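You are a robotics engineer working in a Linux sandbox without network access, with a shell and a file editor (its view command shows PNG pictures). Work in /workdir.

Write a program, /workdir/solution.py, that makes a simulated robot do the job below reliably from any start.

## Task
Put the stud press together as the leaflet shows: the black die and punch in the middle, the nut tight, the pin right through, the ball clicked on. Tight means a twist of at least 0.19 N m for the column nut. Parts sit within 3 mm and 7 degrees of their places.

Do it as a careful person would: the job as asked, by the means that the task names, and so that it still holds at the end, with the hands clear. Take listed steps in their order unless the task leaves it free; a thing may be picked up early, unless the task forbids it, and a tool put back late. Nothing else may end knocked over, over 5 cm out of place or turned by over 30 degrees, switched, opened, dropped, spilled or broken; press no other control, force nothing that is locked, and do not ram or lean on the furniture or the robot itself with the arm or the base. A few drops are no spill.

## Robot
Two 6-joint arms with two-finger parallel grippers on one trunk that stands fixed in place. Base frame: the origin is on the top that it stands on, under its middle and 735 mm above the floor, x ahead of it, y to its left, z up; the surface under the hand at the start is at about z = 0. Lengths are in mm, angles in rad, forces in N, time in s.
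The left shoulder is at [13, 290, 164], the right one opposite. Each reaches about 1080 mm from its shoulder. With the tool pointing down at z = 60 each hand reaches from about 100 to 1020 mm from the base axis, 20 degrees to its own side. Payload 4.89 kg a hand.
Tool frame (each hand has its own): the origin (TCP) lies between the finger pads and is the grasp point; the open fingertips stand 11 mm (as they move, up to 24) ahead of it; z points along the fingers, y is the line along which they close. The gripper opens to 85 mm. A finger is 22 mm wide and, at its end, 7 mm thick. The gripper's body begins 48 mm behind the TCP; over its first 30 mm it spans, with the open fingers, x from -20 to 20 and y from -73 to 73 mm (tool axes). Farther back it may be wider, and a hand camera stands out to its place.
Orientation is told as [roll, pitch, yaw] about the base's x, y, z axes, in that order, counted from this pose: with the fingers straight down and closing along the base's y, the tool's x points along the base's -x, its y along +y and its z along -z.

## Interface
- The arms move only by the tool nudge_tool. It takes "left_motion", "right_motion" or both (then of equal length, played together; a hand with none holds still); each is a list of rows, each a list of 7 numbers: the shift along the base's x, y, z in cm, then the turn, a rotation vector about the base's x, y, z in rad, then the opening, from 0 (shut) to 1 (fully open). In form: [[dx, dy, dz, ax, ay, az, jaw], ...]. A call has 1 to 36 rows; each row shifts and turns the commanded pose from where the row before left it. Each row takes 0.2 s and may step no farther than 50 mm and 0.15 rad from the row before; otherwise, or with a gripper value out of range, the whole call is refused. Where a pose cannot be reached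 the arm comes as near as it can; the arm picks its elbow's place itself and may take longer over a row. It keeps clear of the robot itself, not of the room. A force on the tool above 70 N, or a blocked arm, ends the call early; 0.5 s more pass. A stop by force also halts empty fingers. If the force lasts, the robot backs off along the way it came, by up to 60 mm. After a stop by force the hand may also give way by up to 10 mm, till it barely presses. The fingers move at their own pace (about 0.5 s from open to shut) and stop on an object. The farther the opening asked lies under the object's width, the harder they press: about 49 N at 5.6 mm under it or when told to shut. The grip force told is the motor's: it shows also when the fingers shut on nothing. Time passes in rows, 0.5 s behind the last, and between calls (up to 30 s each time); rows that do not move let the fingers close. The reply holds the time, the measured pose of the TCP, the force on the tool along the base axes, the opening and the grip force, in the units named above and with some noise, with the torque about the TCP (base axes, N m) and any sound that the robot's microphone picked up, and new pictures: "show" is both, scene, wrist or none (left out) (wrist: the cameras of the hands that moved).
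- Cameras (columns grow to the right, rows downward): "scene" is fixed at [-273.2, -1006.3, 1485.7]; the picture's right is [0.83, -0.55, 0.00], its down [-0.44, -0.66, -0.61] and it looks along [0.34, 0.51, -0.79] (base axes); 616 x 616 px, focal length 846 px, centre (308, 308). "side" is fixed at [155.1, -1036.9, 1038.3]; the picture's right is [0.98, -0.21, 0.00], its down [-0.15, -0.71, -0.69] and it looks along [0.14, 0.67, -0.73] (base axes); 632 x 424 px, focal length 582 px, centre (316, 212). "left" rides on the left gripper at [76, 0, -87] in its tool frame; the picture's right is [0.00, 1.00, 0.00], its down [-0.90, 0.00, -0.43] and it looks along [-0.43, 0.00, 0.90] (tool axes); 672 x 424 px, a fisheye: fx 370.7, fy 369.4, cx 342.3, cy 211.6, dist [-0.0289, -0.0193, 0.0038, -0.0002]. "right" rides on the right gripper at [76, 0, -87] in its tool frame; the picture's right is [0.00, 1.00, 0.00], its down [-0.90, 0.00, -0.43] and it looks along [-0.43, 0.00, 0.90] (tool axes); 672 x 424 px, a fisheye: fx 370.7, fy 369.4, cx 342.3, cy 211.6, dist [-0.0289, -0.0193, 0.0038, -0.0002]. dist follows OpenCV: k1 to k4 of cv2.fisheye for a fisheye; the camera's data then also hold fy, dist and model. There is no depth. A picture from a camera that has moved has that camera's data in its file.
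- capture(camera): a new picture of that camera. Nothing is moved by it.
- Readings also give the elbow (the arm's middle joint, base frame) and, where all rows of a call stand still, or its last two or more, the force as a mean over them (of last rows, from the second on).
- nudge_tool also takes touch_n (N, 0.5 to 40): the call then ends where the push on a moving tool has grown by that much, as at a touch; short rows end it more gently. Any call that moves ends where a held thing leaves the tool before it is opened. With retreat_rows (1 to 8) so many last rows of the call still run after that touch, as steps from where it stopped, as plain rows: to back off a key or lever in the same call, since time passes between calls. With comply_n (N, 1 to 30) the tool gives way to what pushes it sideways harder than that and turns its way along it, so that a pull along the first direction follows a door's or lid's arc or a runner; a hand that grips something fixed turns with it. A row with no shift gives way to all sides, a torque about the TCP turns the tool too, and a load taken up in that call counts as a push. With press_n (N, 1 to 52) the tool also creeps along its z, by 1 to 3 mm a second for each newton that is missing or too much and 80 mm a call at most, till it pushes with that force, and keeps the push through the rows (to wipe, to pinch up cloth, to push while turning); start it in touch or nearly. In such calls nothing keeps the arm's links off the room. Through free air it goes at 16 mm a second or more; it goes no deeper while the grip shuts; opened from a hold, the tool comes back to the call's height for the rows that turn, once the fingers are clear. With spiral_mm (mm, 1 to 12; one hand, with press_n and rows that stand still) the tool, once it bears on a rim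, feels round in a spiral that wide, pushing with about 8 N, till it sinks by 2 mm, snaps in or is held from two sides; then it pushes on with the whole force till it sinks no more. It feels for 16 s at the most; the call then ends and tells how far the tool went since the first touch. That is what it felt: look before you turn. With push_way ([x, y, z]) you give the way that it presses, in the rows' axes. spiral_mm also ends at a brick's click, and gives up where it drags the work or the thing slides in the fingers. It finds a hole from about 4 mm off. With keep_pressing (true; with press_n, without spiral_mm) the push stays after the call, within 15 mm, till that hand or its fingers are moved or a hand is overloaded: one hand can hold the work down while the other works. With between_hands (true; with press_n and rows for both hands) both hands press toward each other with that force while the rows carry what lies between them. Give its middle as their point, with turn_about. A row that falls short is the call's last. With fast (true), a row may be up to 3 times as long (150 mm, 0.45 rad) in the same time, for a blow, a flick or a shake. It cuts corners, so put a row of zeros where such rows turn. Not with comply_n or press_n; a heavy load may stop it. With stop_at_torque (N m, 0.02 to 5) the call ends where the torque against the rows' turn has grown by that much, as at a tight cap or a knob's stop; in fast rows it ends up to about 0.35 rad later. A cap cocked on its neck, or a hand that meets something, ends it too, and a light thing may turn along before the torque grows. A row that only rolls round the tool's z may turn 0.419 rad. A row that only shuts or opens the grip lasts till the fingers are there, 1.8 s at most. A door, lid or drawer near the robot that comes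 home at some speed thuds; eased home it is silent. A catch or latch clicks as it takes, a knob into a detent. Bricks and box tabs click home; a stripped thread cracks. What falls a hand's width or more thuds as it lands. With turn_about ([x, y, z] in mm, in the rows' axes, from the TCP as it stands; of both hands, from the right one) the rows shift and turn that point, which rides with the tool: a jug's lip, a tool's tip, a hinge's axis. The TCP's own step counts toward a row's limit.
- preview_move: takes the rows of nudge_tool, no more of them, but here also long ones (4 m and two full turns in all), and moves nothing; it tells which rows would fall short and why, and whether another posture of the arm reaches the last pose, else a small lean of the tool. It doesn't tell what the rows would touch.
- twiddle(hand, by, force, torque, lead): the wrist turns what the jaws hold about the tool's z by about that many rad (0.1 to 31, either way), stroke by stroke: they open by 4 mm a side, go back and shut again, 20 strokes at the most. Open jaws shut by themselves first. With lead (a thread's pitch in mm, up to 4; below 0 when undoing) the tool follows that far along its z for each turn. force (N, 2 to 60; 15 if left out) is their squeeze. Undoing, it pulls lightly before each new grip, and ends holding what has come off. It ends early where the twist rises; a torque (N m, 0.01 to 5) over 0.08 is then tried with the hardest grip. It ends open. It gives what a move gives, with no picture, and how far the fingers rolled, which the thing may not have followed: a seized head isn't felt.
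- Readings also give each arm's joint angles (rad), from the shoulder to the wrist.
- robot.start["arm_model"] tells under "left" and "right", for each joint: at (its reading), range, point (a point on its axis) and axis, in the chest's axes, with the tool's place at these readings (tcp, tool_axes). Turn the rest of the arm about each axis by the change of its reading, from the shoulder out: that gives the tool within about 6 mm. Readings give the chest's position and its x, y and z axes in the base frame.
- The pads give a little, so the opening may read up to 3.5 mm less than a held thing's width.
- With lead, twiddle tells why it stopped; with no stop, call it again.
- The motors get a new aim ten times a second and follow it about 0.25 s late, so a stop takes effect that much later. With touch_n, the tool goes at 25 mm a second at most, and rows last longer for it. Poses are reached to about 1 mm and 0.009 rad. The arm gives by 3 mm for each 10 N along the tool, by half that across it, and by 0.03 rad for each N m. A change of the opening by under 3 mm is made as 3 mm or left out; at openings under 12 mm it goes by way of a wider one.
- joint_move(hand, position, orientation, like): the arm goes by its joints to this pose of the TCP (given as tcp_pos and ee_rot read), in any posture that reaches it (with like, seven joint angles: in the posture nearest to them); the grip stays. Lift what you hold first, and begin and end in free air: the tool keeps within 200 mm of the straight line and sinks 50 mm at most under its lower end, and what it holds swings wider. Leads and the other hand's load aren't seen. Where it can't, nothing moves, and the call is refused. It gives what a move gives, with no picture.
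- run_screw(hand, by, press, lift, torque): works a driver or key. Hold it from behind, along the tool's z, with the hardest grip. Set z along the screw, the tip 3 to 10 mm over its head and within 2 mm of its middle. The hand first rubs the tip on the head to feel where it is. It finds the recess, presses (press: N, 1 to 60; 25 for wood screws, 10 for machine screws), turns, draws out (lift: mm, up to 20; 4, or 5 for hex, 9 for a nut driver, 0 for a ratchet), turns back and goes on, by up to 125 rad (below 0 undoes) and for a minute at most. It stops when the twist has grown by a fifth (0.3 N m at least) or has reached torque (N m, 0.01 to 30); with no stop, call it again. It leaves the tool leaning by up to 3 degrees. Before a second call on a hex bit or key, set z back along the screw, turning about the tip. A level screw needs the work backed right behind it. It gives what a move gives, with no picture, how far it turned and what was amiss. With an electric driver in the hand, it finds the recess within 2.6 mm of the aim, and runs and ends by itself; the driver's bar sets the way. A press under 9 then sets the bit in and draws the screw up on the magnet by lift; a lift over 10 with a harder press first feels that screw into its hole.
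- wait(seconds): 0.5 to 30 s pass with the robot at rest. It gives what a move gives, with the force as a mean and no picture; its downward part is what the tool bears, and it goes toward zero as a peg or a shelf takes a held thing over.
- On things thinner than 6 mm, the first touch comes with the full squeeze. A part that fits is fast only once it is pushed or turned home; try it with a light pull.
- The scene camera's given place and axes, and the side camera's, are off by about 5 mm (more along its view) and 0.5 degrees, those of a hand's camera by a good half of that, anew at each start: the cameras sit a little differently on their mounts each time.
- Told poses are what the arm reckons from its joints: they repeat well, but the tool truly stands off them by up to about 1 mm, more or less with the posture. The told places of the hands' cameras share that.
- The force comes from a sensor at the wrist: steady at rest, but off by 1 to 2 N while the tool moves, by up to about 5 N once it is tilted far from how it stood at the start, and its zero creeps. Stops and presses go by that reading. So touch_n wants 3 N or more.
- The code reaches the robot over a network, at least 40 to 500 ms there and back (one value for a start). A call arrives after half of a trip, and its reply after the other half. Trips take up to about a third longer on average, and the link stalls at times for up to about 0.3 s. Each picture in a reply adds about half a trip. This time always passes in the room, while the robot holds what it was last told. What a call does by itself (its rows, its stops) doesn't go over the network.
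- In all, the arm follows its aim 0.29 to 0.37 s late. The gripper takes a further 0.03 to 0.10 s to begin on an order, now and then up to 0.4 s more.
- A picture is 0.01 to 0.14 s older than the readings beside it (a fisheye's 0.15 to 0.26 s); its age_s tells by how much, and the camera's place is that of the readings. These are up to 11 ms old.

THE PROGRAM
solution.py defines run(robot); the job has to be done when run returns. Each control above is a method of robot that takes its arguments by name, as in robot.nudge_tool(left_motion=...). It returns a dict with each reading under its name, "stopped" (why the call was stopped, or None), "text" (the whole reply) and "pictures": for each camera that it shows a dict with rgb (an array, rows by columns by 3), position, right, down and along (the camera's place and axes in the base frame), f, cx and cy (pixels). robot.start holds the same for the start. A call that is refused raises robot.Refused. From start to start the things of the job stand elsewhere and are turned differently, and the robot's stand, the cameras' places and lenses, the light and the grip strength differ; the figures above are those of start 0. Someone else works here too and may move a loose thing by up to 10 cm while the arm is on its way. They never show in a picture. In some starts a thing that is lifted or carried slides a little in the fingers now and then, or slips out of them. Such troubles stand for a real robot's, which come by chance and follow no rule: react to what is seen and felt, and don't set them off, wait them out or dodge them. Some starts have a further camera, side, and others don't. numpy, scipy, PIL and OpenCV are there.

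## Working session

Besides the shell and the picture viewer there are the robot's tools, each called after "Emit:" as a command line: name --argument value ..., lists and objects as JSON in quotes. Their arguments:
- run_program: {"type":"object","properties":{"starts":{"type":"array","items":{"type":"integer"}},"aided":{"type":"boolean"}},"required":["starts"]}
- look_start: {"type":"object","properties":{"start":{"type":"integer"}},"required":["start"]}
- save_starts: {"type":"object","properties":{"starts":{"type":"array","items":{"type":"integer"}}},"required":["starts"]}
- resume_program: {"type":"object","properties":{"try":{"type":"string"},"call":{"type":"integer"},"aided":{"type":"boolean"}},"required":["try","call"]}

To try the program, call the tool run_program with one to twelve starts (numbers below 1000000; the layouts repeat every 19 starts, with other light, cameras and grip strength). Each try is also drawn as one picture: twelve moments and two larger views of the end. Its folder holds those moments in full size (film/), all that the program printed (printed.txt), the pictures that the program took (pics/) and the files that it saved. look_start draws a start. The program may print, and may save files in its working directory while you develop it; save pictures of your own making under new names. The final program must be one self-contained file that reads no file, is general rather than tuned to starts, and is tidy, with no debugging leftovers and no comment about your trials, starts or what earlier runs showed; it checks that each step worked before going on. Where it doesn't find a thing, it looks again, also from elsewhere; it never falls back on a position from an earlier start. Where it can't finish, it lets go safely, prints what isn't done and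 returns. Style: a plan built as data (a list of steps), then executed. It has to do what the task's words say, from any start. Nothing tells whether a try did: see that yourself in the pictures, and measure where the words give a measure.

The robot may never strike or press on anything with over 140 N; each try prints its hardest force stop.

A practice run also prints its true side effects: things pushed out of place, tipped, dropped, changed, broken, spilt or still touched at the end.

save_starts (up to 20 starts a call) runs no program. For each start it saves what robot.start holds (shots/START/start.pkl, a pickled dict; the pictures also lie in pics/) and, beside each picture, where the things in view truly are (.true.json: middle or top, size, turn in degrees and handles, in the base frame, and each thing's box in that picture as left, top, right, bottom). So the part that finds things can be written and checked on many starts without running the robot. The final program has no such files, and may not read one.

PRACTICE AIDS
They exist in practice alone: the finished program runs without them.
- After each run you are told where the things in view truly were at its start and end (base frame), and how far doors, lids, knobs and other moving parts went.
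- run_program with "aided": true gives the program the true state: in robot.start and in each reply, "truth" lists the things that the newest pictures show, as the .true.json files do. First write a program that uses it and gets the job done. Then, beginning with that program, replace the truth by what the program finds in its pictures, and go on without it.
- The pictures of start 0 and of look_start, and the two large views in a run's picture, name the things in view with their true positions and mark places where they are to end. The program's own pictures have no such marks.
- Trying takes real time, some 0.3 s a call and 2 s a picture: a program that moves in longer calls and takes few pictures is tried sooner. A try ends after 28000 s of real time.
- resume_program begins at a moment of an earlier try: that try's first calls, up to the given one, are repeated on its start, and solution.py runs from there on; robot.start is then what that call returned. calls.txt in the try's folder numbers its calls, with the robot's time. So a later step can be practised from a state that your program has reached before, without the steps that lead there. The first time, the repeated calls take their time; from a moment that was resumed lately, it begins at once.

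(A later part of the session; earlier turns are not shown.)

```bash
cd /workdir && cat src/g_scene.py && cat src/d_vision.py
```

```text
# ---------------------------------------------------------------- knowing where things are

SURVEY_SPOTS = ((-70, -120, 130), (20, 30, 130), (130, 170, 130), (130, 170, 370), (20, 30, 370), (-70, -120, 370))
SURVEY_DODGES = ((0, 0, 0), (40, 0, 0), (0, 50, 0), (40, 50, 0), (0, 0, -1.2), (0, 0, 1.2), (80, 50, 0), (120, 50, 0))
SURVEY_BOX = ((-280, -545, 0), (370, 590, 100))


def find_base(cell):
    """The rough pose of the press's base, from the first two views that show it."""
    views = []
    for arm, (eye_y, target_y) in itertools.product(cell.arms, ((0, 0), (150, 30), (-130, -60), (300, 200))):
        eyes = [np.array([x, eye_y * arm.side, 400.0]) for x in (260, 320)]
        if view := cell.look(arm, np.array([400.0, target_y * arm.side, 0]), [(eye, 0) for eye in eyes]):
            arm.tint = np.median(view.rgb[60:260, 140:540].reshape(-1, 3), 0)
            views = views[-2:] + [view]
        if len(views) > 1:
            volume = Volume(views, (120, -350, 0), np.array([600, 350, 100]), 4, ["green"], CAMERA_POLE)
            guesses = volume.search(BASE_SHAPE, "green", UP, steps(1, 0.05), (10, 12))
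            merit, guess = max(guesses, key=lambda guess: guess[0], default=(0, None))
            if merit > 0.8:
                return fit(BASE_SHAPE, shifted(guess, -Z * guess[2, 3]), views, CAMERA_POLE, (6, 6, 0, 0, 0, 0.05), (10, 7, 5, 3))
    raise Setback("the base of the press is nowhere to be seen")


def get_bearings(cell):
    """Find the bench, and from it each camera's true place and the board's colour in it."""
    base = Part(BASE, find_base(cell), fitted=True)
    cell.parts, cell.bench, placings = [base], base.pose, []
    for arm in cell.arms:
        target, views = apply(cell.bench, (45, 0, 40)), []
        for distance, pitch, swing in ((380, 0.15, 0), (250, 0.55, -1.3), (240, 0.7, 0), (250, 0.55, 1.3)):
            sight = turn(Z * swing * arm.side) @ [math.sin(pitch), 0, -math.cos(pitch)]
            views.append(cell.look(arm, target, [(target - (distance + more) * sight, swing * arm.side) for more in (0, 40, 80)]))
        views = [view for view in views if view]
        if len(views) < 2:
            raise Setback(f"the {arm.name} camera cannot get a view of the press")
        arm.mount, placing, miss = calibrate(views, cell.bench, cell.things(base))
        if miss > 1.5:
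            raise Setback(f"the {arm.name} camera's views of the press do not agree")
        placings.append(placing)
        cell.bench = base.pose = np.mean(placings, 0)
        board = apply(cell.bench, list(itertools.product(range(-130, 180, 15), range(-400, 400, 15), [BOARD_TOP])))
        arm.tint = np.median(np.concatenate([view.sample(view.rgb, view.project(board[view.shows(board, cell.things())]))
                                             for view in views]), 0)


def find_leaflet(cell, views):
    """Narrow the room kept for the leaflet down to where it clearly stands, and screen it off in the views."""
    base, finds = cell.parts[0].bulk, []
    best = sorted(views, key=lambda view: -len(Trace(view, LEAFLET_FACE, cell.bench, base).points))[:6]
    for aside in steps(LEAFLET_PLAY, 12):
        placing = fit(LEAFLET_FACE, cell.bench @ pose(Y * aside), best, base, (8, 8, 0.5, 0.002, 0.005, 0.03), (10, 7, 5, 3, 2))
        finds.append((edge_support(LEAFLET_FACE, placing, best, base), inverse(cell.bench) @ placing))
    support, placing = max(finds, key=lambda find: find[0])
    cell.leaflet = leaflet_bulk(max(abs(other[1, 3] - placing[1, 3]) for merit, other in finds if merit > support - 0.06)).at(placing)
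    for view in views:
        view.screen += cell.leaflet.at(cell.bench)


def survey(cell, kit, height=390, fallen=False):
    """Look over the whole table for those parts of the kit whose places are not known."""
    views = []
    for arm, (eye_x, target_x, y) in itertools.product(cell.arms, SURVEY_SPOTS):
        spots = [(apply(cell.bench, (eye_x + ahead, (y - inward) * arm.side, height)), yaw * arm.side)
                 for ahead, inward, yaw in SURVEY_DODGES]
        views.append(cell.look(arm, apply(cell.bench, (target_x, 1.05 * y * arm.side, 0)), spots))
    views, corners = [view for view in views if view], apply(cell.bench, SURVEY_BOX)
    if not cell.surveyed:
        find_leaflet(cell, views)
    for least, rivals, effort in ((0.52, 1, 1), (0.15, 1 + fallen, 4)):
        missing = list((Counter(kit) - Counter(part.kind for part in cell.parts)).elements())
        if missing:
            finds = identify(missing * rivals, views, *corners, cell.things(), 2.5, fallen, effort=effort)
            cell.parts += [Part(kind, placing) for score, kind, placing in finds if score > least]
    cell.surveyed = True


def settled(kind, placing, others):
    """The pose with the noise taken out of it: level if it nearly is, and resting on what it nearly touches."""
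    for mask in ((0, 0, 1), (1, 1, 0)) if kind.round else np.eye(3):
        up = placing[:3, :3] @ (placing[2, :3] * mask)
        if angle_between(up, Z) * kind.shape.radius < 2:
            placing = turned(placing, turn_onto(up, Z), apply(placing, kind.shape.centre))
    lift = np.arange(-2.5, 2.6, 0.25)
    gaps = np.array([kind.gaps(shifted(placing, Z * height), others).min() for height in lift])
    return shifted(placing, Z * lift[gaps > 0][0]) if gaps[0] < 0 < gaps[-1] else placing


def examine(cell, part):
    """Find the part's pose anew from near by, and those of its neighbours.  Gives the views; none if it is not there."""
    kind, target, views = part.kind, part.middle, []
    top = target[2] + kind.shape.radius + 30
    if part.lost:
        target = target - Z * (cell.things().hit(target[None], -Z[None])[0] - 12)
    for reach, least in ((110 if part.lost else 35, CLEAR), (125, 0.52), (125, SURE)):
        for _ in range(1 if views else 2):
            views.append(cell.look_closely(target, 0.8 * kind.shape.radius + 50 * part.lost, views, cell.things(part)))
        for other in cell.parts:
            if not (other is part or other.fitted or other.lost) and other.bulk.distance(target[None])[0] < kind.shape.radius + 90:
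                score, _, placing = refine(other.kind, other.pose, views, cell.things(other))
                other.pose = placing if score > SURE else other.pose
        span, level = (kind.shape.radius + reach) * np.array([1, 1, 0]), target * [1, 1, 0]
        finds = identify([kind], views[-3:], level - span, level + span + Z * max(top, 80), cell.things(part),
                         1.5 if span[0] < 85 else 2, reach > 100 or part.setbacks > 0, [(kind, part.pose)])
        if finds and finds[0][0] > least:
            part.pose, part.lost = settled(kind, finds[0][2], cell.things(part)), False
            return views if norm((part.middle - target)[:2]) < 30 else examine(cell, part)
    return []


def signs_of_hole(view, placing, others, ways):
    """For each direction from the ball's centre: how squarely it is seen, how dark a spot it shows, how flat the outline is."""
    placing = fit(KNOB_SHAPE, placing, [view], others, (1.5, 1.5, 1.5, 0, 0, 0), (7, 5, 3, 2, 1.5))
    centre, first = apply(placing, Z * KNOB_FLAT), unit(cross(ways, [0.6, 0.8, 0]))
    mouths, ring = centre + KNOB_FLAT * ways, circle(8)[:, :1, None] * first + circle(8)[:, 1:2, None] * cross(ways, first)
    facing = ramp((unit(view.eye - mouths) * ways).sum(1), 0.1, 0.5) * view.shows(mouths, others)
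    inside, around = (np.log(view.sample(view.soft, view.project(mouths + radius * ring)).mean(-1) + 6.0) for radius in (2.3, 6.3))
    scale, trace, flatness = view.focal[0] / norm(view.eye - centre), Trace(view, KNOB_SHAPE, placing, others), 0
    if len(trace.points) > 8:
        dents = -trace.match(placing, 3.5 * scale).offsets * trace.outward(placing) / scale
        apart = np.arccos((ways @ unit(apply(placing, trace.points) - centre).T).clip(-1, 1))
        cut = KNOB_RADIUS * (1 - np.cos(np.maximum(math.acos(KNOB_FLAT / KNOB_RADIUS) - apart, 0)))
        flatness = (np.exp(-((dents - cut) / 0.6) ** 2) - np.exp(-(dents / 0.6) ** 2)) @ trace.weights
    return facing, np.maximum(around.min(0) - inside.max(0), 0), flatness


def hole_in_ball(views, placing, others, expected):
    """The direction of the ball's hole and True; or, if no view shows it, its likeliest direction and False."""
    ways = sphere(3000)
    signs = [signs_of_hole(view, placing, others, ways) for view in views]
    merit = sum((facing * darkness) ** 2 for facing, darkness, _ in signs)
    if merit.max() > 0.18:
        near = ways @ ways[merit.argmax()] > 0.95
        return unit(np.maximum(merit - 0.2 * merit.max(), 0) * near @ ways), True
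    odds = np.exp(1.5 * ways @ expected + sum(facing * (20 * darkness - 4 * facing) + flatness for facing, darkness, flatness in signs))
    return ways[::3][(ramp(ways[::3] @ ways.T, 0.5, 1) @ odds).argmax()], False


def with_hole(placing, direction):
    """The ball's pose, turned so that its hole points this way."""
    return turned(placing, turn_onto(-placing[:3, 2], direction), apply(placing, Z * KNOB_FLAT))


def examine_ball(cell, part, views, expected):
    """Go round the lying ball until its hole is seen, or as much of it as can be."""
    others = cell.things(part)
    while True:
        direction, found = hole_in_ball(views, part.pose, others, expected)
        if found or len(views) > 4:
            part.pose = with_hole(part.pose, direction)
            return
        views.append(cell.look_closely(part.middle, 10, views, others, pitch=1.0))


def seek(cell, kind, kit, seat):
    """A loose part of this kind, freshly seen from near by."""
    def awkwardness(part):
        return norm(part.pose[:3, 3] - seat[:3, 3]) > 25, part.setbacks, round(1 - abs(part.pose[2, 2]), 1), cell.parts.index(part)

    for height in (None, 330, 280, 400):
        if height:
            survey(cell, kit, height, fallen=True)
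        for part in sorted((part for part in cell.parts if part.kind is kind and not part.fitted), key=awkwardness):
            underside = -part.pose[:3, 2]
            if views := examine(cell, part):
                if kind is KNOB and norm(part.pose[:3, 3] - seat[:3, 3]) > 25:
                    examine_ball(cell, part, views, underside)
                return part
            cell.parts.remove(part)
    raise Missing(f"the {kind.name} is nowhere to be seen")


def measure_hold(cell, arm, view):
    """Find how the part truly sits in the fingers: about as it was gripped, unless it has clearly slid or swung."""
    part, tool, others = arm.load, arm.tool, cell.things()
    shape, across, gripped = part.kind.shape, tool[:3, 1], tool @ part.grip.hold
    fall = unit(tool[2, 1] * across - Z)

    def trial(slide, swing):
        start = shifted(turned(gripped, turn(swing * across), apply(tool, Z * 16)), slide * fall)
        leeway = (0.8, 0.5, 2 if slide else 0.5, 0.003, 0.06 if swing else 0.008, 0.003)
        placing = fit(shape, start, [view], others, leeway, (9, 6, 4, 2.5, 2, 1.5), np.column_stack([cross(across, fall), across, fall]))
        doubt = bool(slide) * (0.11 + 0.01 * norm(apply(placing - gripped, shape.centre))) + bool(swing) * 0.08
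        return edge_support(shape, placing, [view], others) - doubt, placing

    slips = [(slide, 0) for slide in (0, 2, 5, 9, -2, -5)] + [(1, swing) for swing in (-0.3, -0.12, 0.12, 0.3) if part.kind is not KNOB]
    support, placing = max((trial(*slip) for slip in slips), key=lambda find: find[0])
    if support > 0.25:
        part.grip = replace(part.grip, hold=inverse(tool) @ placing)


def drift(cell, view, part):
    """The small move that takes a fitted part from its known pose to where this view shows it."""
    def trial(shift):
        placing = fit(shape, shifted(part.pose, shift), [view], others, (1.5, 1.5, 0.5, 0.001, 0.001, 0.008), (6, 4, 3, 2, 1.5))
        return edge_support(shape, placing, [view], others) - 0.008 * norm(shift), placing

    shape, others = part.kind.shape, cell.things(part)
    return max(map(trial, (0 * Z, *2.5 * circle(4))), key=lambda find: find[0])[1] @ inverse(part.pose)
# ---------------------------------------------------------------- pictures and fitting

def ramp(values, low, high):
    return np.clip((values - low) / (high - low), 0, 1)


def paint_share(colours, paint):
    """How likely each of these colours (log RGB, with the board's at 0) is that paint."""
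    red, green, blue = np.moveaxis(colours, -1, 0)
    warm, yellow = red - green, green - blue
    if paint == "green":
        return ramp(yellow - warm, 0.1, 0.25) * ramp(-warm, 0.1, 0.2)
    if paint == "blue":
        return ramp(-yellow, 0.2, 0.32) * ramp(-warm, 0.1, 0.2)
    if paint == "yellow":
        return np.maximum(ramp(yellow, 0.28, 0.5), 0.6 * ramp(red, 0.35, 0.5) * ramp(yellow, -0.1, 0.1))
    if paint == "red":
        return ramp(warm - 0.25 * yellow, 0.2, 0.4)
    neutral = ramp(np.maximum(abs(warm + 0.04), abs(yellow + 0.06)), 0.36, 0.22)
    return neutral * (ramp(green, -0.5, -0.95) if paint == "black" else ramp(green, -1.05, -0.7))


def squared_slopes(image):
    """Gradients as squared vectors, so that light-dark and dark-light edges count alike."""
    across, down = (np.atleast_3d(cv2.Scharr(image, cv2.CV_32F, *order)) / 32 for order in ((1, 0), (0, 1)))
    return np.dstack([(across ** 2 - down ** 2).sum(2), 2 * (across * down).sum(2)])


class View:
    """A picture from a hand's fisheye camera.  `screen` is the robot's own bulk as it stood."""

    def __init__(self, picture, arm, screen):
        axes = np.array([picture["right"], picture["down"], picture["along"]]).T
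        self.told = pose(picture["position"], Rotation.from_matrix(axes).as_matrix())
        self.focal, self.centre = np.array([picture["f"], picture["fy"]]), np.array([picture["cx"], picture["cy"]])
        self.lens = np.array([*picture["dist"][::-1], 1.0])
        self.rgb, self.size = picture["rgb"], np.array(picture["rgb"].shape[1::-1])
        self.arm, self.screen = arm, screen
        self.camera = self.told @ arm.mount

    @property
    def eye(self):
        return self.camera[:3, 3]

    def moved(self, change):
        """The same view, with the camera and its screen moved in this way."""
        view = copy.copy(self)
        view.camera, view.screen = change @ self.camera, self.screen.at(change)
        return view

    def project(self, points, camera=None):
        local = apply(inverse(self.camera if camera is None else camera), points)
        radial = np.maximum(norm(local[..., :2]), 1e-9)
        angle = np.minimum(np.arctan2(radial, local[..., 2]), 1.45)
        return local[..., :2] * (angle * np.polyval(self.lens, angle ** 2) / radial)[..., None] * self.focal + self.centre

    def rays(self, pixels):
        flat = (pixels - self.centre) / self.focal
        angle = radial = np.maximum(norm(flat), 1e-9)
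        for _ in range(6):
            angle = radial / np.polyval(self.lens, angle ** 2)
        local = np.concatenate([flat * (np.sin(angle) / radial)[..., None], np.cos(angle)[..., None]], -1)
        return local @ self.camera[:3, :3].T

    def sample(self, image, pixels):
        pixels = pixels.astype(np.float32)
        return cv2.remap(image, pixels if pixels.ndim == 3 else pixels[None], None, cv2.INTER_LINEAR).reshape(
            pixels.shape[:-1] + image.shape[2:]) if pixels.size else np.zeros(pixels.shape[:-1] + image.shape[2:])

    def shows(self, points, others):
        """Which points lie in the picture and are hidden neither by the robot nor by the other bulk."""
        pixels, sight = self.project(points), self.eye - points
        shown = ((pixels > 4) & (pixels < self.size - 5)).all(-1)
        if shown.any():
            middle, reach = points[shown].mean(0), norm(np.ptp(points[shown], axis=0)) / 2 + 12
            line = np.linspace(middle, self.eye, math.ceil(norm(middle - self.eye) / 20) + 1)
            bulk = self.screen + others
            bulk = bulk[bulk.distances(line).min(1) < reach]
            shown[shown] = bulk.hit(points[shown], unit(sight[shown]), 0.8) > norm(sight[shown]) - 12
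        return shown

    @cached_property
    def free(self):
        """1 where the robot does not hide the view."""
        grid = np.stack(np.meshgrid(*(np.arange(3.5, side, 8) for side in self.size)), -1)
        rays = self.rays(grid).reshape(-1, 3)
        free = np.isinf(self.screen.hit(self.eye + 12 * rays, rays)).reshape(grid.shape[:2]).astype(np.float32)
        return cv2.resize(cv2.erode(free, np.ones((3, 3))), tuple(map(int, self.size)))

    def shade(self, rgb):
        """Log colours, counted from the board's."""
        return np.log((rgb + np.float32(8)) / np.float32(self.arm.tint + 8))

    def colours(self, blur):
        return self.shade(cv2.GaussianBlur(self.rgb.astype(np.float32), (0, 0), blur))

    @cached_property
    def soft(self):
        return cv2.GaussianBlur(self.rgb, (0, 0), 1)

    @cached_property
    def slopes(self):
        return squared_slopes(cv2.GaussianBlur(np.log(self.rgb + np.float32(25)), (0, 0), 0.7))

    @cached_property
    def blue_slopes(self):
        mask = cv2.morphologyEx(paint_share(self.colours(1), "blue"), cv2.MORPH_CLOSE, np.ones((5, 5)))
        return squared_slopes(cv2.GaussianBlur(0.25 * mask, (0, 0), 1.2))

    def edges_near(self, slopes, pixels, normals, reach):
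        """Offset and contrast of the likeliest edge along each normal."""
        offsets = np.arange(-reach - 0.5, reach + 0.6, 0.25)
        slopes = self.sample(slopes, pixels[:, None] + offsets[:, None] * normals[:, None])
        u, v = normals.T[..., None]
        contrast = np.sqrt(np.maximum(slopes[..., 0] * (u * u - v * v) + slopes[..., 1] * 2 * u * v, 0))
        contrast = ndimage.gaussian_filter1d(contrast, 2, axis=1, mode="nearest")
        before, here, after = contrast[:, :-2], contrast[:, 1:-1], contrast[:, 2:]
        merit = ((here >= before) & (here > after)) * np.sqrt(here) * np.exp(-1.4 * (offsets[1:-1] / reach) ** 2)
        best = np.arange(len(pixels)), merit.argmax(1)
        bend = np.minimum(before[best] - 2 * here[best] + after[best], -1e-9)
        fraction = np.clip(0.5 * (before[best] - after[best]) / bend, -0.5, 0.5)
        return offsets[1:-1][best[1]] + 0.25 * fraction, here[best] * (merit[best] > 0)


def rarity(tangents):
    """Weights that let the few edges across a long part count against the many along it."""
    spread = tangents.T @ tangents / len(tangents)
    return 1 / (0.1 + np.einsum("ij,jk,ik->i", tangents, spread, tangents))


class Trace:
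    """The outline of a shape in one view, matched to the picture's edges."""

    def __init__(self, view, shape, placing, others):
        points, tangents = shape.outline(apply(inverse(placing), view.eye))
        slant = norm(cross(tangents, unit(points - apply(inverse(placing), view.eye))))
        shown = view.shows(apply(placing, points), others) & (slant > 0.15)
        self.view, self.shape, self.points, self.tangents = view, shape, points[shown], tangents[shown]
        self.slopes = view.blue_slopes if shape.ribbed else view.slopes
        self.slop = 1 + shape.ribbed * 0.3 * view.focal[0] / norm(view.eye - placing[:3, 3])

    def match(self, placing, reach):
        pixels = self.view.project(apply(placing, self.points))
        self.normals = unit(self.view.project(apply(placing, self.points + 0.1 * self.tangents)) - pixels) @ [[0, 1], [-1, 0]]
        self.offsets, contrast = self.view.edges_near(self.slopes, pixels, self.normals, reach * self.slop)
        if self.shape in (SPRING_SHAPE, KNOB_SHAPE):  # these look swollen or shrunk, depending on what lies behind them
            outward = self.outward(placing)
            self.offsets -= outward * np.clip(np.median(outward * self.offsets), -self.slop, self.slop)
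        self.targets = pixels + self.offsets[:, None] * self.normals
        self.weights = np.clip((contrast - 0.008) / 0.03, 0, 1)
        return self

    def outward(self, placing):
        """1 where a point's normal leads away from the shape's middle, -1 where it leads towards it."""
        spokes = self.view.project(apply(placing, self.points)) - self.view.project(apply(placing, self.shape.centre))
        return np.sign((spokes * self.normals).sum(1))

    def misses(self, placing, camera=None):
        return ((self.view.project(apply(placing, self.points), camera) - self.targets) * self.normals).sum(1) / self.slop

    @property
    def support(self):
        """For each point, how well an edge lies right under it."""
        return self.weights * np.exp(-0.5 * (self.offsets / self.slop / 1.2) ** 2)


def solve(misses, weights, values, leeway, scale):
    """Robust Gauss-Newton steps on `misses(values)`; each value is drawn towards 0 by its leeway."""
    for _ in range(3):
        miss = misses(values)
        slope = np.stack([(misses(values + 1e-3 * change) - miss) / 1e-3 for change in np.diag(leeway)], 1)
        weighted = slope.T * weights / (1 + (miss / scale) ** 2) / scale ** 2
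        pull = values / np.maximum(leeway, 1e-9)
        values = values - leeway * np.linalg.solve(weighted @ slope + np.eye(len(values)), weighted @ miss + pull)
    return values


def nudged(placing, values, about, axes=np.eye(3)):
    return shifted(turned(placing, turn(axes @ values[3:6]), about), axes @ values[:3])


def fit(shape, start, views, others, leeway, reaches=(5, 3.5, 2.5, 2, 1.5), axes=np.eye(3)):
    """The pose near `start` in which the shape's outline lies on the edges in the views.

    `leeway` tells how far it is expected to be shifted along, and turned about, each of the axes.
    """
    values, placing, about = np.zeros(6), start, apply(start, shape.centre)
    for number, reach in enumerate(reaches):
        if number % 2 == 0:
            traces = [trace for view in views if len((trace := Trace(view, shape, placing, others)).points) > 8]
        if not traces:
            break
        weights = np.concatenate([trace.match(placing, reach).weights * min(1, 40 / len(trace.points)) for trace in traces])
        values = solve(lambda v: np.concatenate([trace.misses(nudged(start, v, about, axes)) for trace in traces]),
                       weights, values, np.array(leeway, float), 0.35 * reach)
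        placing = nudged(start, values, about, axes)
    return placing


def edge_support(shape, placing, views, others):
    traces = [trace.match(placing, 2) for view in views if len((trace := Trace(view, shape, placing, others)).points) > 8]
    if not traces:
        return 0.0
    return np.average(np.concatenate([trace.support for trace in traces]),
                      weights=rarity(np.concatenate([trace.tangents for trace in traces])))


def calibrate(views, bench, others):
    """Where the camera truly sits on its hand, and where the bench stands, from views of the press's base."""
    traces = []
    for view in views:
        placing = fit(BASE_SHAPE, bench, [view], others, (6, 6, 6, 0.02, 0.02, 0.02), (12, 9, 6, 4, 3, 2, 1.5))
        traces.append(Trace(view, BASE_SHAPE, placing, others).match(placing, 1.5))

    def unpack(values):
        return nudged(np.eye(4), values[:6], np.zeros(3)), nudged(bench, values[6:], bench[:3, 3])

    def misses(values):
        mount, placing = unpack(values)
        return np.concatenate([trace.misses(placing, trace.view.told @ mount) for trace in traces])

    weights = np.concatenate([trace.weights * 40 / len(trace.points) for trace in traces])
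    values, leeway = np.zeros(12), np.array([3, 3, 4, 0.008, 0.008, 0.008, 20, 20, 0.7, 0, 0, 0.1])
    for scale in (8, 3, 1.5):
        values = solve(misses, weights, values, leeway, scale)
    return *unpack(values), np.average(np.abs(misses(values)), weights=weights)
```

```bash
cd /workdir && cat src/f_cell.py && cat src/c_arm.py
```

```text
# ---------------------------------------------------------------- moving about

UNKNOWN = Bulk.of([box((150, 900), (-900, 900), (-50, 200))])  # what is kept clear of until the bench is found
LOOSE_PARTS = Bulk.of([box((-200, 380), (-540, 600), (0, 100))])  # and until the parts are found
MEETING_PLACES = np.array(list(itertools.product((340, 440), (0, -170, 170), (170, 250, 340))), float)


@dataclass(eq=False)
class Part:
    kind: Kind
    pose: np.ndarray  # where it was last known to be
    grip: "Grip" = None  # while it is in the fingers
    lost: bool = False
    fitted: object = None  # the step that has put it in its place; True for the base
    setbacks: int = 0
    shunned: tuple = ()  # (arm, tool, setbacks so far) for each failure to get to the part or to its seat

    @property
    def middle(self):
        return apply(self.pose, self.kind.shape.centre)

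    @property
    def bulk(self):
        return self.kind.shape.bulk.at(self.pose)


def ball_bulk(spheres):
    count = len(spheres)
    return Bulk(spheres[:, None, :3], np.tile(np.eye(3), (count, 1, 1)), np.tile(spheres[:, None, 3:], 3),
                np.zeros((count, 1, 3), bool))


def hand_bulk(opening):
    ends, rest = gripper(round(min(opening, OPEN)))
    return ends.bulk + rest.bulk


def hand_gap(opening, tool, obstacles, enough=30.0):
    return min(gap(shape, tool, obstacles, enough) for shape in gripper(round(opening)))


def looking(eye, target, yaw):
    """The tool's pose in which its camera stands at `eye` and has `target` a little clear of the fingers."""
    rotation = tool_rotation(unit(target - eye), yaw) @ turn(Y * 0.32)
    return pose(eye - rotation @ CAMERA_MOUNT[:3, 3], rotation)


def waypoints(arm, start, goal):
    """Poses that a way between these two may lead through: over each of them, nearer to the shoulder and farther out."""
    halfway = arm.leg(start, goal, 60)
    for tool in (start, goal, halfway[len(halfway) // 2]):
        outward = unit((tool[:3, 3] - arm.root) * [1, 1, 0])
        for lift, out in itertools.product((0, 50, 100, 160, 230, 310), (0, 80, 200, -90)):
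            if (lift or out) and tool[2, 3] + lift < 480:
                yield shifted(tool, lift * Z + out * outward)


class Cell:
    """The two arms, and what is known of the things around them."""

    def __init__(self, robot):
        self.robot, self.arms = robot, [Arm(robot, name) for name in HANDS]
        self.bench, self.parts, self.surveyed = None, [], False
        self.leaflet = leaflet_bulk(LEAFLET_PLAY)  # in the bench frame

    def other(self, arm):
        return self.arms[arm is self.arms[0]]

    def has_heard(self, sound):
        return any(sound in heard for arm in self.arms for heard in arm.heard)

    def arms_for(self, point):
        """The arms, the one that is better placed for this point first."""
        return sorted(self.arms, key=lambda arm: abs(norm((point - arm.root)[:2]) - 300))

    def things(self, *but):
        """All that is known to stand about, other than the robot and the parts named."""
        if self.bench is None:
            return CAMERA_POLE
        standing = [part.bulk for part in self.parts if not (part.grip or part.lost or part in but)]
        return sum(standing, (BOARD.bulk + HOLDERS + ROOM + self.leaflet).at(self.bench) + CAMERA_POLE)

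    def obstacles(self):
        if self.surveyed:
            return self.things()
        return self.things() + (UNKNOWN if self.bench is None else LOOSE_PARTS.at(self.bench))

    @staticmethod
    def body(arm):
        """The arm as it stands, with its hand."""
        return ball_bulk(arm.posture(arm.tool).links) + hand_bulk(arm.width).at(arm.tool)

    def stance(self, arm, tool, obstacles, spare=0.08):
        """The arm's posture at this pose if its links are clear of the obstacles and of each other."""
        posture = arm.posture(tool, spare)
        if posture is None:
            return None
        pairs = ((posture.hand, posture.trunk, 36), (posture.wrist, posture.trunk, 29), (posture.hand, posture.forearm[:-2], 5),
                 (posture.spheres, self.other(arm).column, 36))
        if any(sphere_gap(some, others) < least + 100 * spare for some, others, least in pairs):
            return None
        links = posture.links[9:]  # from above the shoulder on
        return posture if (obstacles.distance(links[:, :3]) - links[:, 3]).min() > 9 + 100 * spare else None

    @staticmethod
    def clearance(arm, tool, obstacles):
        """How near the hand and its load come to the obstacles."""
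        if arm.load:
            return min(hand_gap(arm.load.grip.width, tool, obstacles), gap(arm.load.kind.shape, tool @ arm.load.grip.hold, obstacles))
        return hand_gap(arm.opening, tool, obstacles)

    def route(self, arm, goal, obstacles):
        """A short clear way to the goal, as (waypoints, postures on the way); None if there is none."""
        ends = arm.aim, goal
        tightest = [self.clearance(arm, end, obstacles) - 1.5 for end in ends]
        first_spare = next((spare for spare in (0.03, -0.02, -0.1, -0.2, -0.4) if self.stance(arm, arm.aim, obstacles, spare + 0.02)), -0.8)
        low_down = LOOSE_PARTS.at(np.eye(4) if self.bench is None else self.bench)

        def posture_at(tool):
            away = [norm((tool - end)[:2, 3]) + 60 * norm((tool - end)[:3, :3].ravel()) for end in ends]
            margin = min(18, *(room + 0.25 * distance for room, distance in zip(tightest, away)))
            posture = self.stance(arm, tool, obstacles, min(0.03, first_spare + 0.0003 * away[0]))
            if posture and self.clearance(arm, tool, obstacles) >= margin:
                return posture if min(away) < 80 or self.clearance(arm, tool, low_down) > 0 else None
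            return None

        @lru_cache(maxsize=None)
        def postures_on(first, last):
            tools = arm.leg(nodes[first], nodes[last], 20)[::-1]
            postures = list(itertools.takewhile(bool, (posture_at(tools[k]) for k in sorted(range(len(tools)), key=lambda k: k % 4))))
            if not postures:
                lengths[:, last] = np.inf
            if len(postures) < len(tools):
                lengths[first, last] = np.inf
            return postures

        nodes = [*ends, *waypoints(arm, *ends)]
        marks = np.array([[*node[:3, 3], *(250 * node[:3, 2]), 250 * arm.yaw_of(node)] for node in nodes])
        lengths = norm(marks[:, None] - marks) + 40
        for _ in range(400):
            previous, path = dijkstra(lengths, indices=0, return_predecessors=True)[1], [1]
            while path[0] > 0:
                path.insert(0, previous[path[0]])
            if path[0] < 0:
                break
            legs = list(zip(path, path[1:]))
            if all(postures_on(*leg) and lengths[leg] < np.inf for leg in legs):
                return [nodes[k] for k in path[1:]], [posture for leg in legs for posture in postures_on(*leg)]
        return None

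    def park(self, arm, spheres):
        """Move this arm to a resting place that is clear of the spheres."""
        obstacles = self.obstacles() + self.body(self.other(arm))
        for swing, reach in ((0.3, 400), (0.15, 400), (0, 380), (0.6, 380), (1.0, 380), (1.6, 380), (2.2, 380)):
            if self.bench is None and swing > 0:
                continue
            rotation = turn(Z * swing * arm.side)
            place = pose(arm.root + rotation @ [reach, arm.offset, 190], rotation @ DOWN)
            posture = self.stance(arm, place, obstacles)
            if posture and sphere_gap(posture.spheres, spheres) > 45 and (found := self.route(arm, place, obstacles)):
                arm.move(*found[0])
                return
        raise Blocked(f"the {arm.name} arm is in the way")

    def travel(self, arm, goal, then=(), show=False):
        """Go to the goal by a clear way; the other arm also makes room for the poses that are to follow."""
        found, other = self.route(arm, goal, self.obstacles()), self.other(arm)
        if found is None:
            raise Blocked(f"no clear way for the {arm.name} arm")
        spheres = np.concatenate([posture.spheres for posture in found[1] + [arm.posture(tool) for tool in then]])
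        if sphere_gap(other.posture(other.aim).spheres, spheres) < 45:
            self.park(other, spheres)
        arm.move(*found[0], show=show)

    def meetings(self, arm, offsets):
        """Yields poses for this arm, each with the one of the `offsets` from it that the other hand can then take."""
        other, things, offsets = self.other(arm), self.things(), np.array(offsets[::1 + 2 * (len(offsets) // 30)])
        rotations = np.array([tool_rotation(way, yaw) for way in sphere(110) if way[2] < 0.2 for yaw in steps(np.pi, np.pi / 6)])
        ways = rotations[:, None, :, 2], np.einsum("aij,bj->abi", rotations, offsets[:, :3, 2])
        costs = sum(np.arccos(-way[..., 2].clip(-1, 1)) ** 2 + 0.8 * hand.side * way[..., 1] + 9 * (way[..., 2] > 0.2)
                    for hand, way in zip((arm, other), ways))
        totals = costs.min(1)[:, None] + MEETING_PLACES[:, 2] / 300 + abs(MEETING_PLACES[:, 1]) / 1000

        def leaves_room(posture, approach):
            partner = self.stance(other, approach, things)
            return partner and min(sphere_gap(partner.links, posture.spheres), sphere_gap(partner.hand, posture.links),
                                   self.clearance(other, approach, things)) > 25

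        for rotation, place in zip(*np.unravel_index(np.argsort(totals, axis=None)[:4000], totals.shape)):
            tool = pose(MEETING_PLACES[place], rotations[rotation])
            posture = self.stance(arm, tool, things)
            if posture and all(self.stance(arm, place, things) and self.clearance(arm, place, things) > 25
                               for place in (tool, backed(tool, 50), backed(tool, 100))):
                for offset in offsets[np.argsort(costs[rotation])]:
                    sight = (tool @ offset @ CAMERA_MOUNT - tool)[:3, 3]
                    hidden = things.hit(apply(tool, [Z * 15]), unit([sight]), -20)[0] < norm(sight)
                    if not hidden and leaves_room(posture, tool @ offset) and leaves_room(posture, backed(tool @ offset, 110)):
                        yield tool, offset
                        break

    def meet(self, arm, offsets, standoff=0.0):
        """Bring the other hand to one of the `offsets` from this one, less the standoff, and take a picture."""
        other = self.other(arm)
        for tool, offset in itertools.islice(self.meetings(arm, offsets), 0, 50, 4):
            if self.route(arm, tool, self.things()):
                self.travel(arm, tool)
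                obstacles = self.things() + self.body(arm) + arm.load.kind.shape.bulk.at(tool @ arm.load.grip.hold)
                if found := self.route(other, backed(tool @ offset, 110), obstacles):
                    other.move(*found[0], backed(tool @ offset, standoff), show=True)
                    return offset
        raise Setback("the hands find no place to meet")

    def view(self, arm):
        screen = self.body(self.other(arm)) + ball_bulk(arm.posture(arm.tool).trunk) + hand_bulk(arm.width).at(arm.tool)
        if self.bench is not None:
            screen += (ROOM[1:] + self.leaflet if self.surveyed else ROOM[1:]).at(self.bench)
        return View(arm.picture(), arm, screen + CAMERA_POLE)

    def past_loads(self, view):
        """The view, for looking at other things than those in the fingers."""
        view.screen = sum((arm.load.kind.shape.bulk.at(arm.tool @ arm.load.grip.hold) for arm in self.arms if arm.load), view.screen)
        return view

    def look(self, arm, target, spots):
        """A view of the target from the first of the spots, given as (eye, yaw), that the hand can get to."""
        obstacles = self.obstacles()
        tools = (looking(eye, target, yaw) for eye, yaw in spots)
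        clear = (tool for tool in tools if self.stance(arm, tool, obstacles) and self.clearance(arm, tool, obstacles) > 25)
        for tool in itertools.islice(clear, 5):
            try:
                self.travel(arm, tool, show=True)
                return self.past_loads(self.view(arm))
            except Setback:
                continue
        return None

    def look_closely(self, target, size, earlier, things, pitch=0.7):
        """A slanting view of the target from near by, from another side than the earlier views."""
        for arm in self.arms_for(target):
            spots, outward = [], heading(target - arm.root)
            for distance, slant, swing in itertools.product((165, 200, 250, 320), (pitch, 0.6 * pitch), steps(2.7, 0.3)):
                sight = turn(Z * (outward + swing)) @ [math.sin(slant), 0, -math.cos(slant)]
                eye = target - (distance + size) * sight
                alike = sum(max(0, 0.85 - angle_between(sight, target - view.eye)) for view in earlier)
                hidden = things.hit(target[None] - 12 * sight, -sight[None], -4)[0] < distance
                cost = distance / 100 + 2 * (pitch - slant) + 0.25 * abs(swing) + 4 * alike + 2 * hidden
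                spots.append((cost + 0.15 * abs(outward + swing - arm.yaw_of(arm.aim)), eye, outward + swing))
            if view := self.look(arm, target, [spot[1:] for spot in sorted(spots, key=lambda spot: spot[0])]):
                return view
        raise Setback("no hand can get a close look")
# ---------------------------------------------------------------- the arms

OPEN = 85.0
GIVE = 0.3  # how far an arm yields for each newton
CAMERA_MOUNT = pose((76, 0, -87), turn(Y * -0.4435) @ turn(Z * np.pi / 2))


class Setback(Exception):
    """A move or a check did not go as planned; the step may be tried again."""


class Blocked(Setback):
    """No way was found for a move, so that it was not begun."""


class Missing(Exception):
    """A part cannot be found at all."""


class Undone(Exception):
    """The earlier steps that are given have to be done again."""


def tool_rotation(direction, yaw):
    """Fingers along `direction`, swung there from straight down after a turn by `yaw`."""
    return turn_onto(-Z, direction) @ turn(Z * yaw) @ DOWN


def sphere_chain(*links):
    """Rows of (x, y, z, radius) along links given as (start, end, radius, count)."""
    return np.concatenate([np.column_stack([start + np.arange(count)[:, None] / (count - 1) * (end - start),
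                                            np.full(count, radius)]) for start, end, radius, count in links])


def sphere_gap(some, others):
    return (norm(some[:, None, :3] - others[:, :3]) - some[:, None, 3] - others[:, 3]).min()


HAND_SPHERES = np.array([[0, 0, 0, 26], [0, 35, -35, 30], [0, -35, -35, 30], [0, 40, -72, 28], [0, -40, -72, 28],
                         [0, 0, -105, 44], [0, 0, -150, 42], [82, 0, -100, 25], [-40, 0, -100, 24]], float)


@dataclass
class Posture:
    """Where an arm's links are, as spheres, and how its wrist is rolled."""
    turret: float
    roll: float
    trunk: np.ndarray
    forearm: np.ndarray
    wrist: np.ndarray
    hand: np.ndarray

    @cached_property
    def links(self):
        return np.concatenate([self.trunk, self.forearm, self.wrist])

    @cached_property
    def spheres(self):
        return np.concatenate([self.links, self.hand])


class Arm:
    def __init__(self, robot, name):
        self.robot, self.name, self.reply = robot, name, robot.start
        self.side = 1 if name == "left" else -1
        model = robot.start["arm_model"][name]
        point, across = np.array(model["point"]), np.array(model["axis"][1])
        self.ranges = np.array(model["range"])[[0, 1, 3, 4, 5, 6]]
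        self.root = point[0] + robot.start["chest position"]
        self.column = sphere_chain((self.root - Z * 140, self.root, 68, 4))
        self.offset = (point[5] - point[0]) @ across
        self.upper, self.fore = (norm(cross(point[j] - point[i], across)) for i, j in ((1, 3), (3, 4)))
        self.reach = (np.array(model["tcp"]) - point[5]) @ np.array(model["tool_axes"][2])
        self.crank = (point[6] - point[5]) @ np.array(model["axis"][5]) * self.side
        self.aim, self.opening = self.tool, min(OPEN, self.width)
        self.mount = np.eye(4)  # where the camera truly sits, from its told place
        self.tint = None  # the colour of the board in this camera
        self.load = None  # the part in the fingers
        self.heard = []  # the sounds since a part was last brought to its seat

    @property
    def tool(self):
        rotation = Rotation.from_euler("xyz", self.reply[self.name + "_ee_rot"]).as_matrix() @ DOWN
        return pose(self.reply[self.name + "_tcp_pos"], rotation)

    @property
    def width(self):
        return self.reply[self.name + "_width"]

    @property
    def force(self):
        return np.array(self.reply[self.name + "_wrist_force"])

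    def posture(self, tool, spare=-np.inf):
        """The elbow-up posture for this pose; None if it comes within `spare` of a joint's stop or of a dead point."""
        along = tool[:3, 2]
        wrist = tool[:3, 3] - self.reach * along
        radius = max(norm((wrist - self.root)[:2]), abs(self.offset))
        turret = heading(wrist - self.root) - math.asin(self.offset / radius)
        ahead = np.array([math.cos(turret), math.sin(turret), 0])
        across = cross(Z, ahead)
        crank = unit(cross(along, across))
        knee = wrist - self.crank * crank - self.root
        out, up = knee @ ahead, knee[2]
        cosine = np.clip((out ** 2 + up ** 2 - self.upper ** 2 - self.fore ** 2) / (2 * self.upper * self.fore), -1, 1)
        bend = math.acos(cosine)
        lift = math.atan2(out, up) - math.atan2(self.fore * math.sin(bend), self.upper + self.fore * cosine)
        roll = math.atan2(-tool[:3, 1] @ crank, -tool[:3, 0] @ crank)
        joints = np.array([turret, lift, bend, lift + bend + math.atan2(crank[2], crank @ ahead), np.pi / 2, roll])
        dead = (radius - abs(self.offset) - 20) / 100, bend - 0.27, 3.0 - bend, norm(cross(along, across)) - 0.34
        if min(*(joints - self.ranges[:, 0]), *(self.ranges[:, 1] - joints), *dead) < spare:
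            return None
        aside = across * np.sign(self.offset)
        elbow = self.root + self.upper * (ahead * math.sin(lift) + Z * math.cos(lift))
        knee = self.root + ahead * out + Z * up
        return Posture(
            turret, roll,
            sphere_chain((self.root - Z * 140, self.root, 68, 4), (self.root, self.root + aside * 145, 62, 4),
                         (self.root + aside * 138, elbow + aside * 138, 56, 9)),
            sphere_chain((elbow + aside * 140, elbow, 60, 3), (elbow, knee + aside * 7, 44, 9)),
            sphere_chain((knee, knee + aside * 134, 44, 4), (wrist - crank * 110, wrist, 44, 3),
                         (wrist - along * 15, wrist + along * 50, 44, 3)),
            np.column_stack([apply(tool, HAND_SPHERES[:, :3]), HAND_SPHERES[:, 3]]))

    def yaw_of(self, tool):
        """The tool's yaw, counted so that the wrist does not wind past its stop."""
        yaw = heading(-(turn_onto(tool[:3, 2], -Z) @ tool[:3, 0]))
        posture = self.posture(tool)
        return yaw + 2 * np.pi * round((posture.turret + posture.roll - yaw) / (2 * np.pi))

    def leg(self, start, goal, step):
        """Poses along the straight way from start to goal, a row apart."""
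        shift, swing = goal[:3, 3] - start[:3, 3], angle_between(start[:3, 2], goal[:3, 2])
        first, last = self.yaw_of(start), self.yaw_of(goal)
        count = max(1, math.ceil(max(norm(shift) / step, math.hypot(1.2 * swing, last - first) / 0.135)))
        return [pose(start[:3, 3] + share * shift,
                     tool_rotation(unit(start[:3, 2] + share * (goal[:3, 2] - start[:3, 2])), first + share * (last - first)))
                for share in np.arange(1, count + 1) / count]

    def rows(self, poses):
        rows, last = [], self.aim
        for goal in poses:
            shift, twist = (goal[:3, 3] - last[:3, 3]) / 10, rotvec_of(goal[:3, :3] @ last[:3, :3].T)
            count = max(1, math.ceil(norm(twist) / 0.148))
            rows += [[*map(float, shift / count), *map(float, twist / count), float(self.opening / OPEN)]] * count
            last = goal
        return rows

    def move(self, *goals, opening=None, step=45, rest=0, show=False, **options):
        """Go through the goals in straight legs, then stand for `rest` rows.  Returns why it stopped, if it did."""
        self.opening = self.opening if opening is None else float(np.clip(opening, 0, OPEN))
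        poses = []
        for start, goal in zip((self.aim,) + goals, goals):
            if not np.allclose(start, goal, atol=1e-4):
                poses += poses[-1:] + self.leg(start, goal, step)
        goal = poses[-1] if poses else self.aim
        rows = self.rows(poses + [goal] * max(rest, 3 * show, not poses))
        for first in range(0, len(rows), 36):
            shown = {"show": "wrist"} if show and first + 36 >= len(rows) else {}
            self.reply = self.robot.nudge_tool(**{self.name + "_motion": rows[first:first + 36]}, **shown, **options)
            self.heard.append(self.reply.get("heard") or "")
            if self.reply["stopped"] or "out of reach" in self.reply["text"]:
                break
        stopped, miss = self.reply["stopped"], self.tool[:3, 3] - goal[:3, 3]
        astray = norm(miss) > 6 or angle_between(self.tool[:3, 0], goal[:3, 0]) > 0.08
        self.aim = self.tool if stopped or astray else shifted(goal, 0.4 * miss)
        if "press_n" in options:
            self.aim = self.tool if stopped else shifted(self.tool, -GIVE * self.force)
        if self.load and self.width < 0.7 * self.load.grip.width - 1:
            self.load.lost = True
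            raise Setback(f"the {self.unload().kind.name} has left the fingers")
        if not options and (stopped or astray):
            raise Setback(f"the {self.name} arm did not get where it was sent ({stopped or 'out of reach'})")
        return stopped

    def unload(self):
        """Count the held part as standing where it now is."""
        part, self.load = self.load, None
        part.pose, part.grip = self.tool @ part.grip.hold, None
        return part

    def trim(self, goal, way):
        """Bring the TCP as close to the line through the goal along `way` as the joints allow."""
        for _ in range(3):
            self.move(goal, step=10, rest=1)
            if norm(cross(self.tool[:3, 3] - goal[:3, 3], way)) < 0.35:
                break

    def screw(self, torque, pitch):
        """Turn what lies between the fingers down its thread for a while; True once it is that tight."""
        self.reply = self.robot.twiddle(hand=self.name, by=31, torque=torque, lead=pitch)
        self.aim, self.opening = self.tool, self.width
        return "rose to the torque" in (self.reply["stopped"] or "")

    def unwind(self, back):
        """Draw the hand back, and roll it away from the wrist's stop."""
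        roll = -0.4 * np.sign(self.reply[self.name + "_joint angles"][-1])
        goal = self.aim @ pose(-Z * back, turn(Z * roll))
        self.reply = self.robot.nudge_tool(**{self.name + "_motion": self.rows([goal])})
        self.aim = goal

    def picture(self):
        """A picture from the hand at rest: the one that came with the last move, or a new one."""
        picture = self.reply["pictures"].get(self.name)
        if picture is None or self.reply is self.robot.start:
            picture = self.robot.capture(camera=self.name)["pictures"][self.name]
        return picture
```

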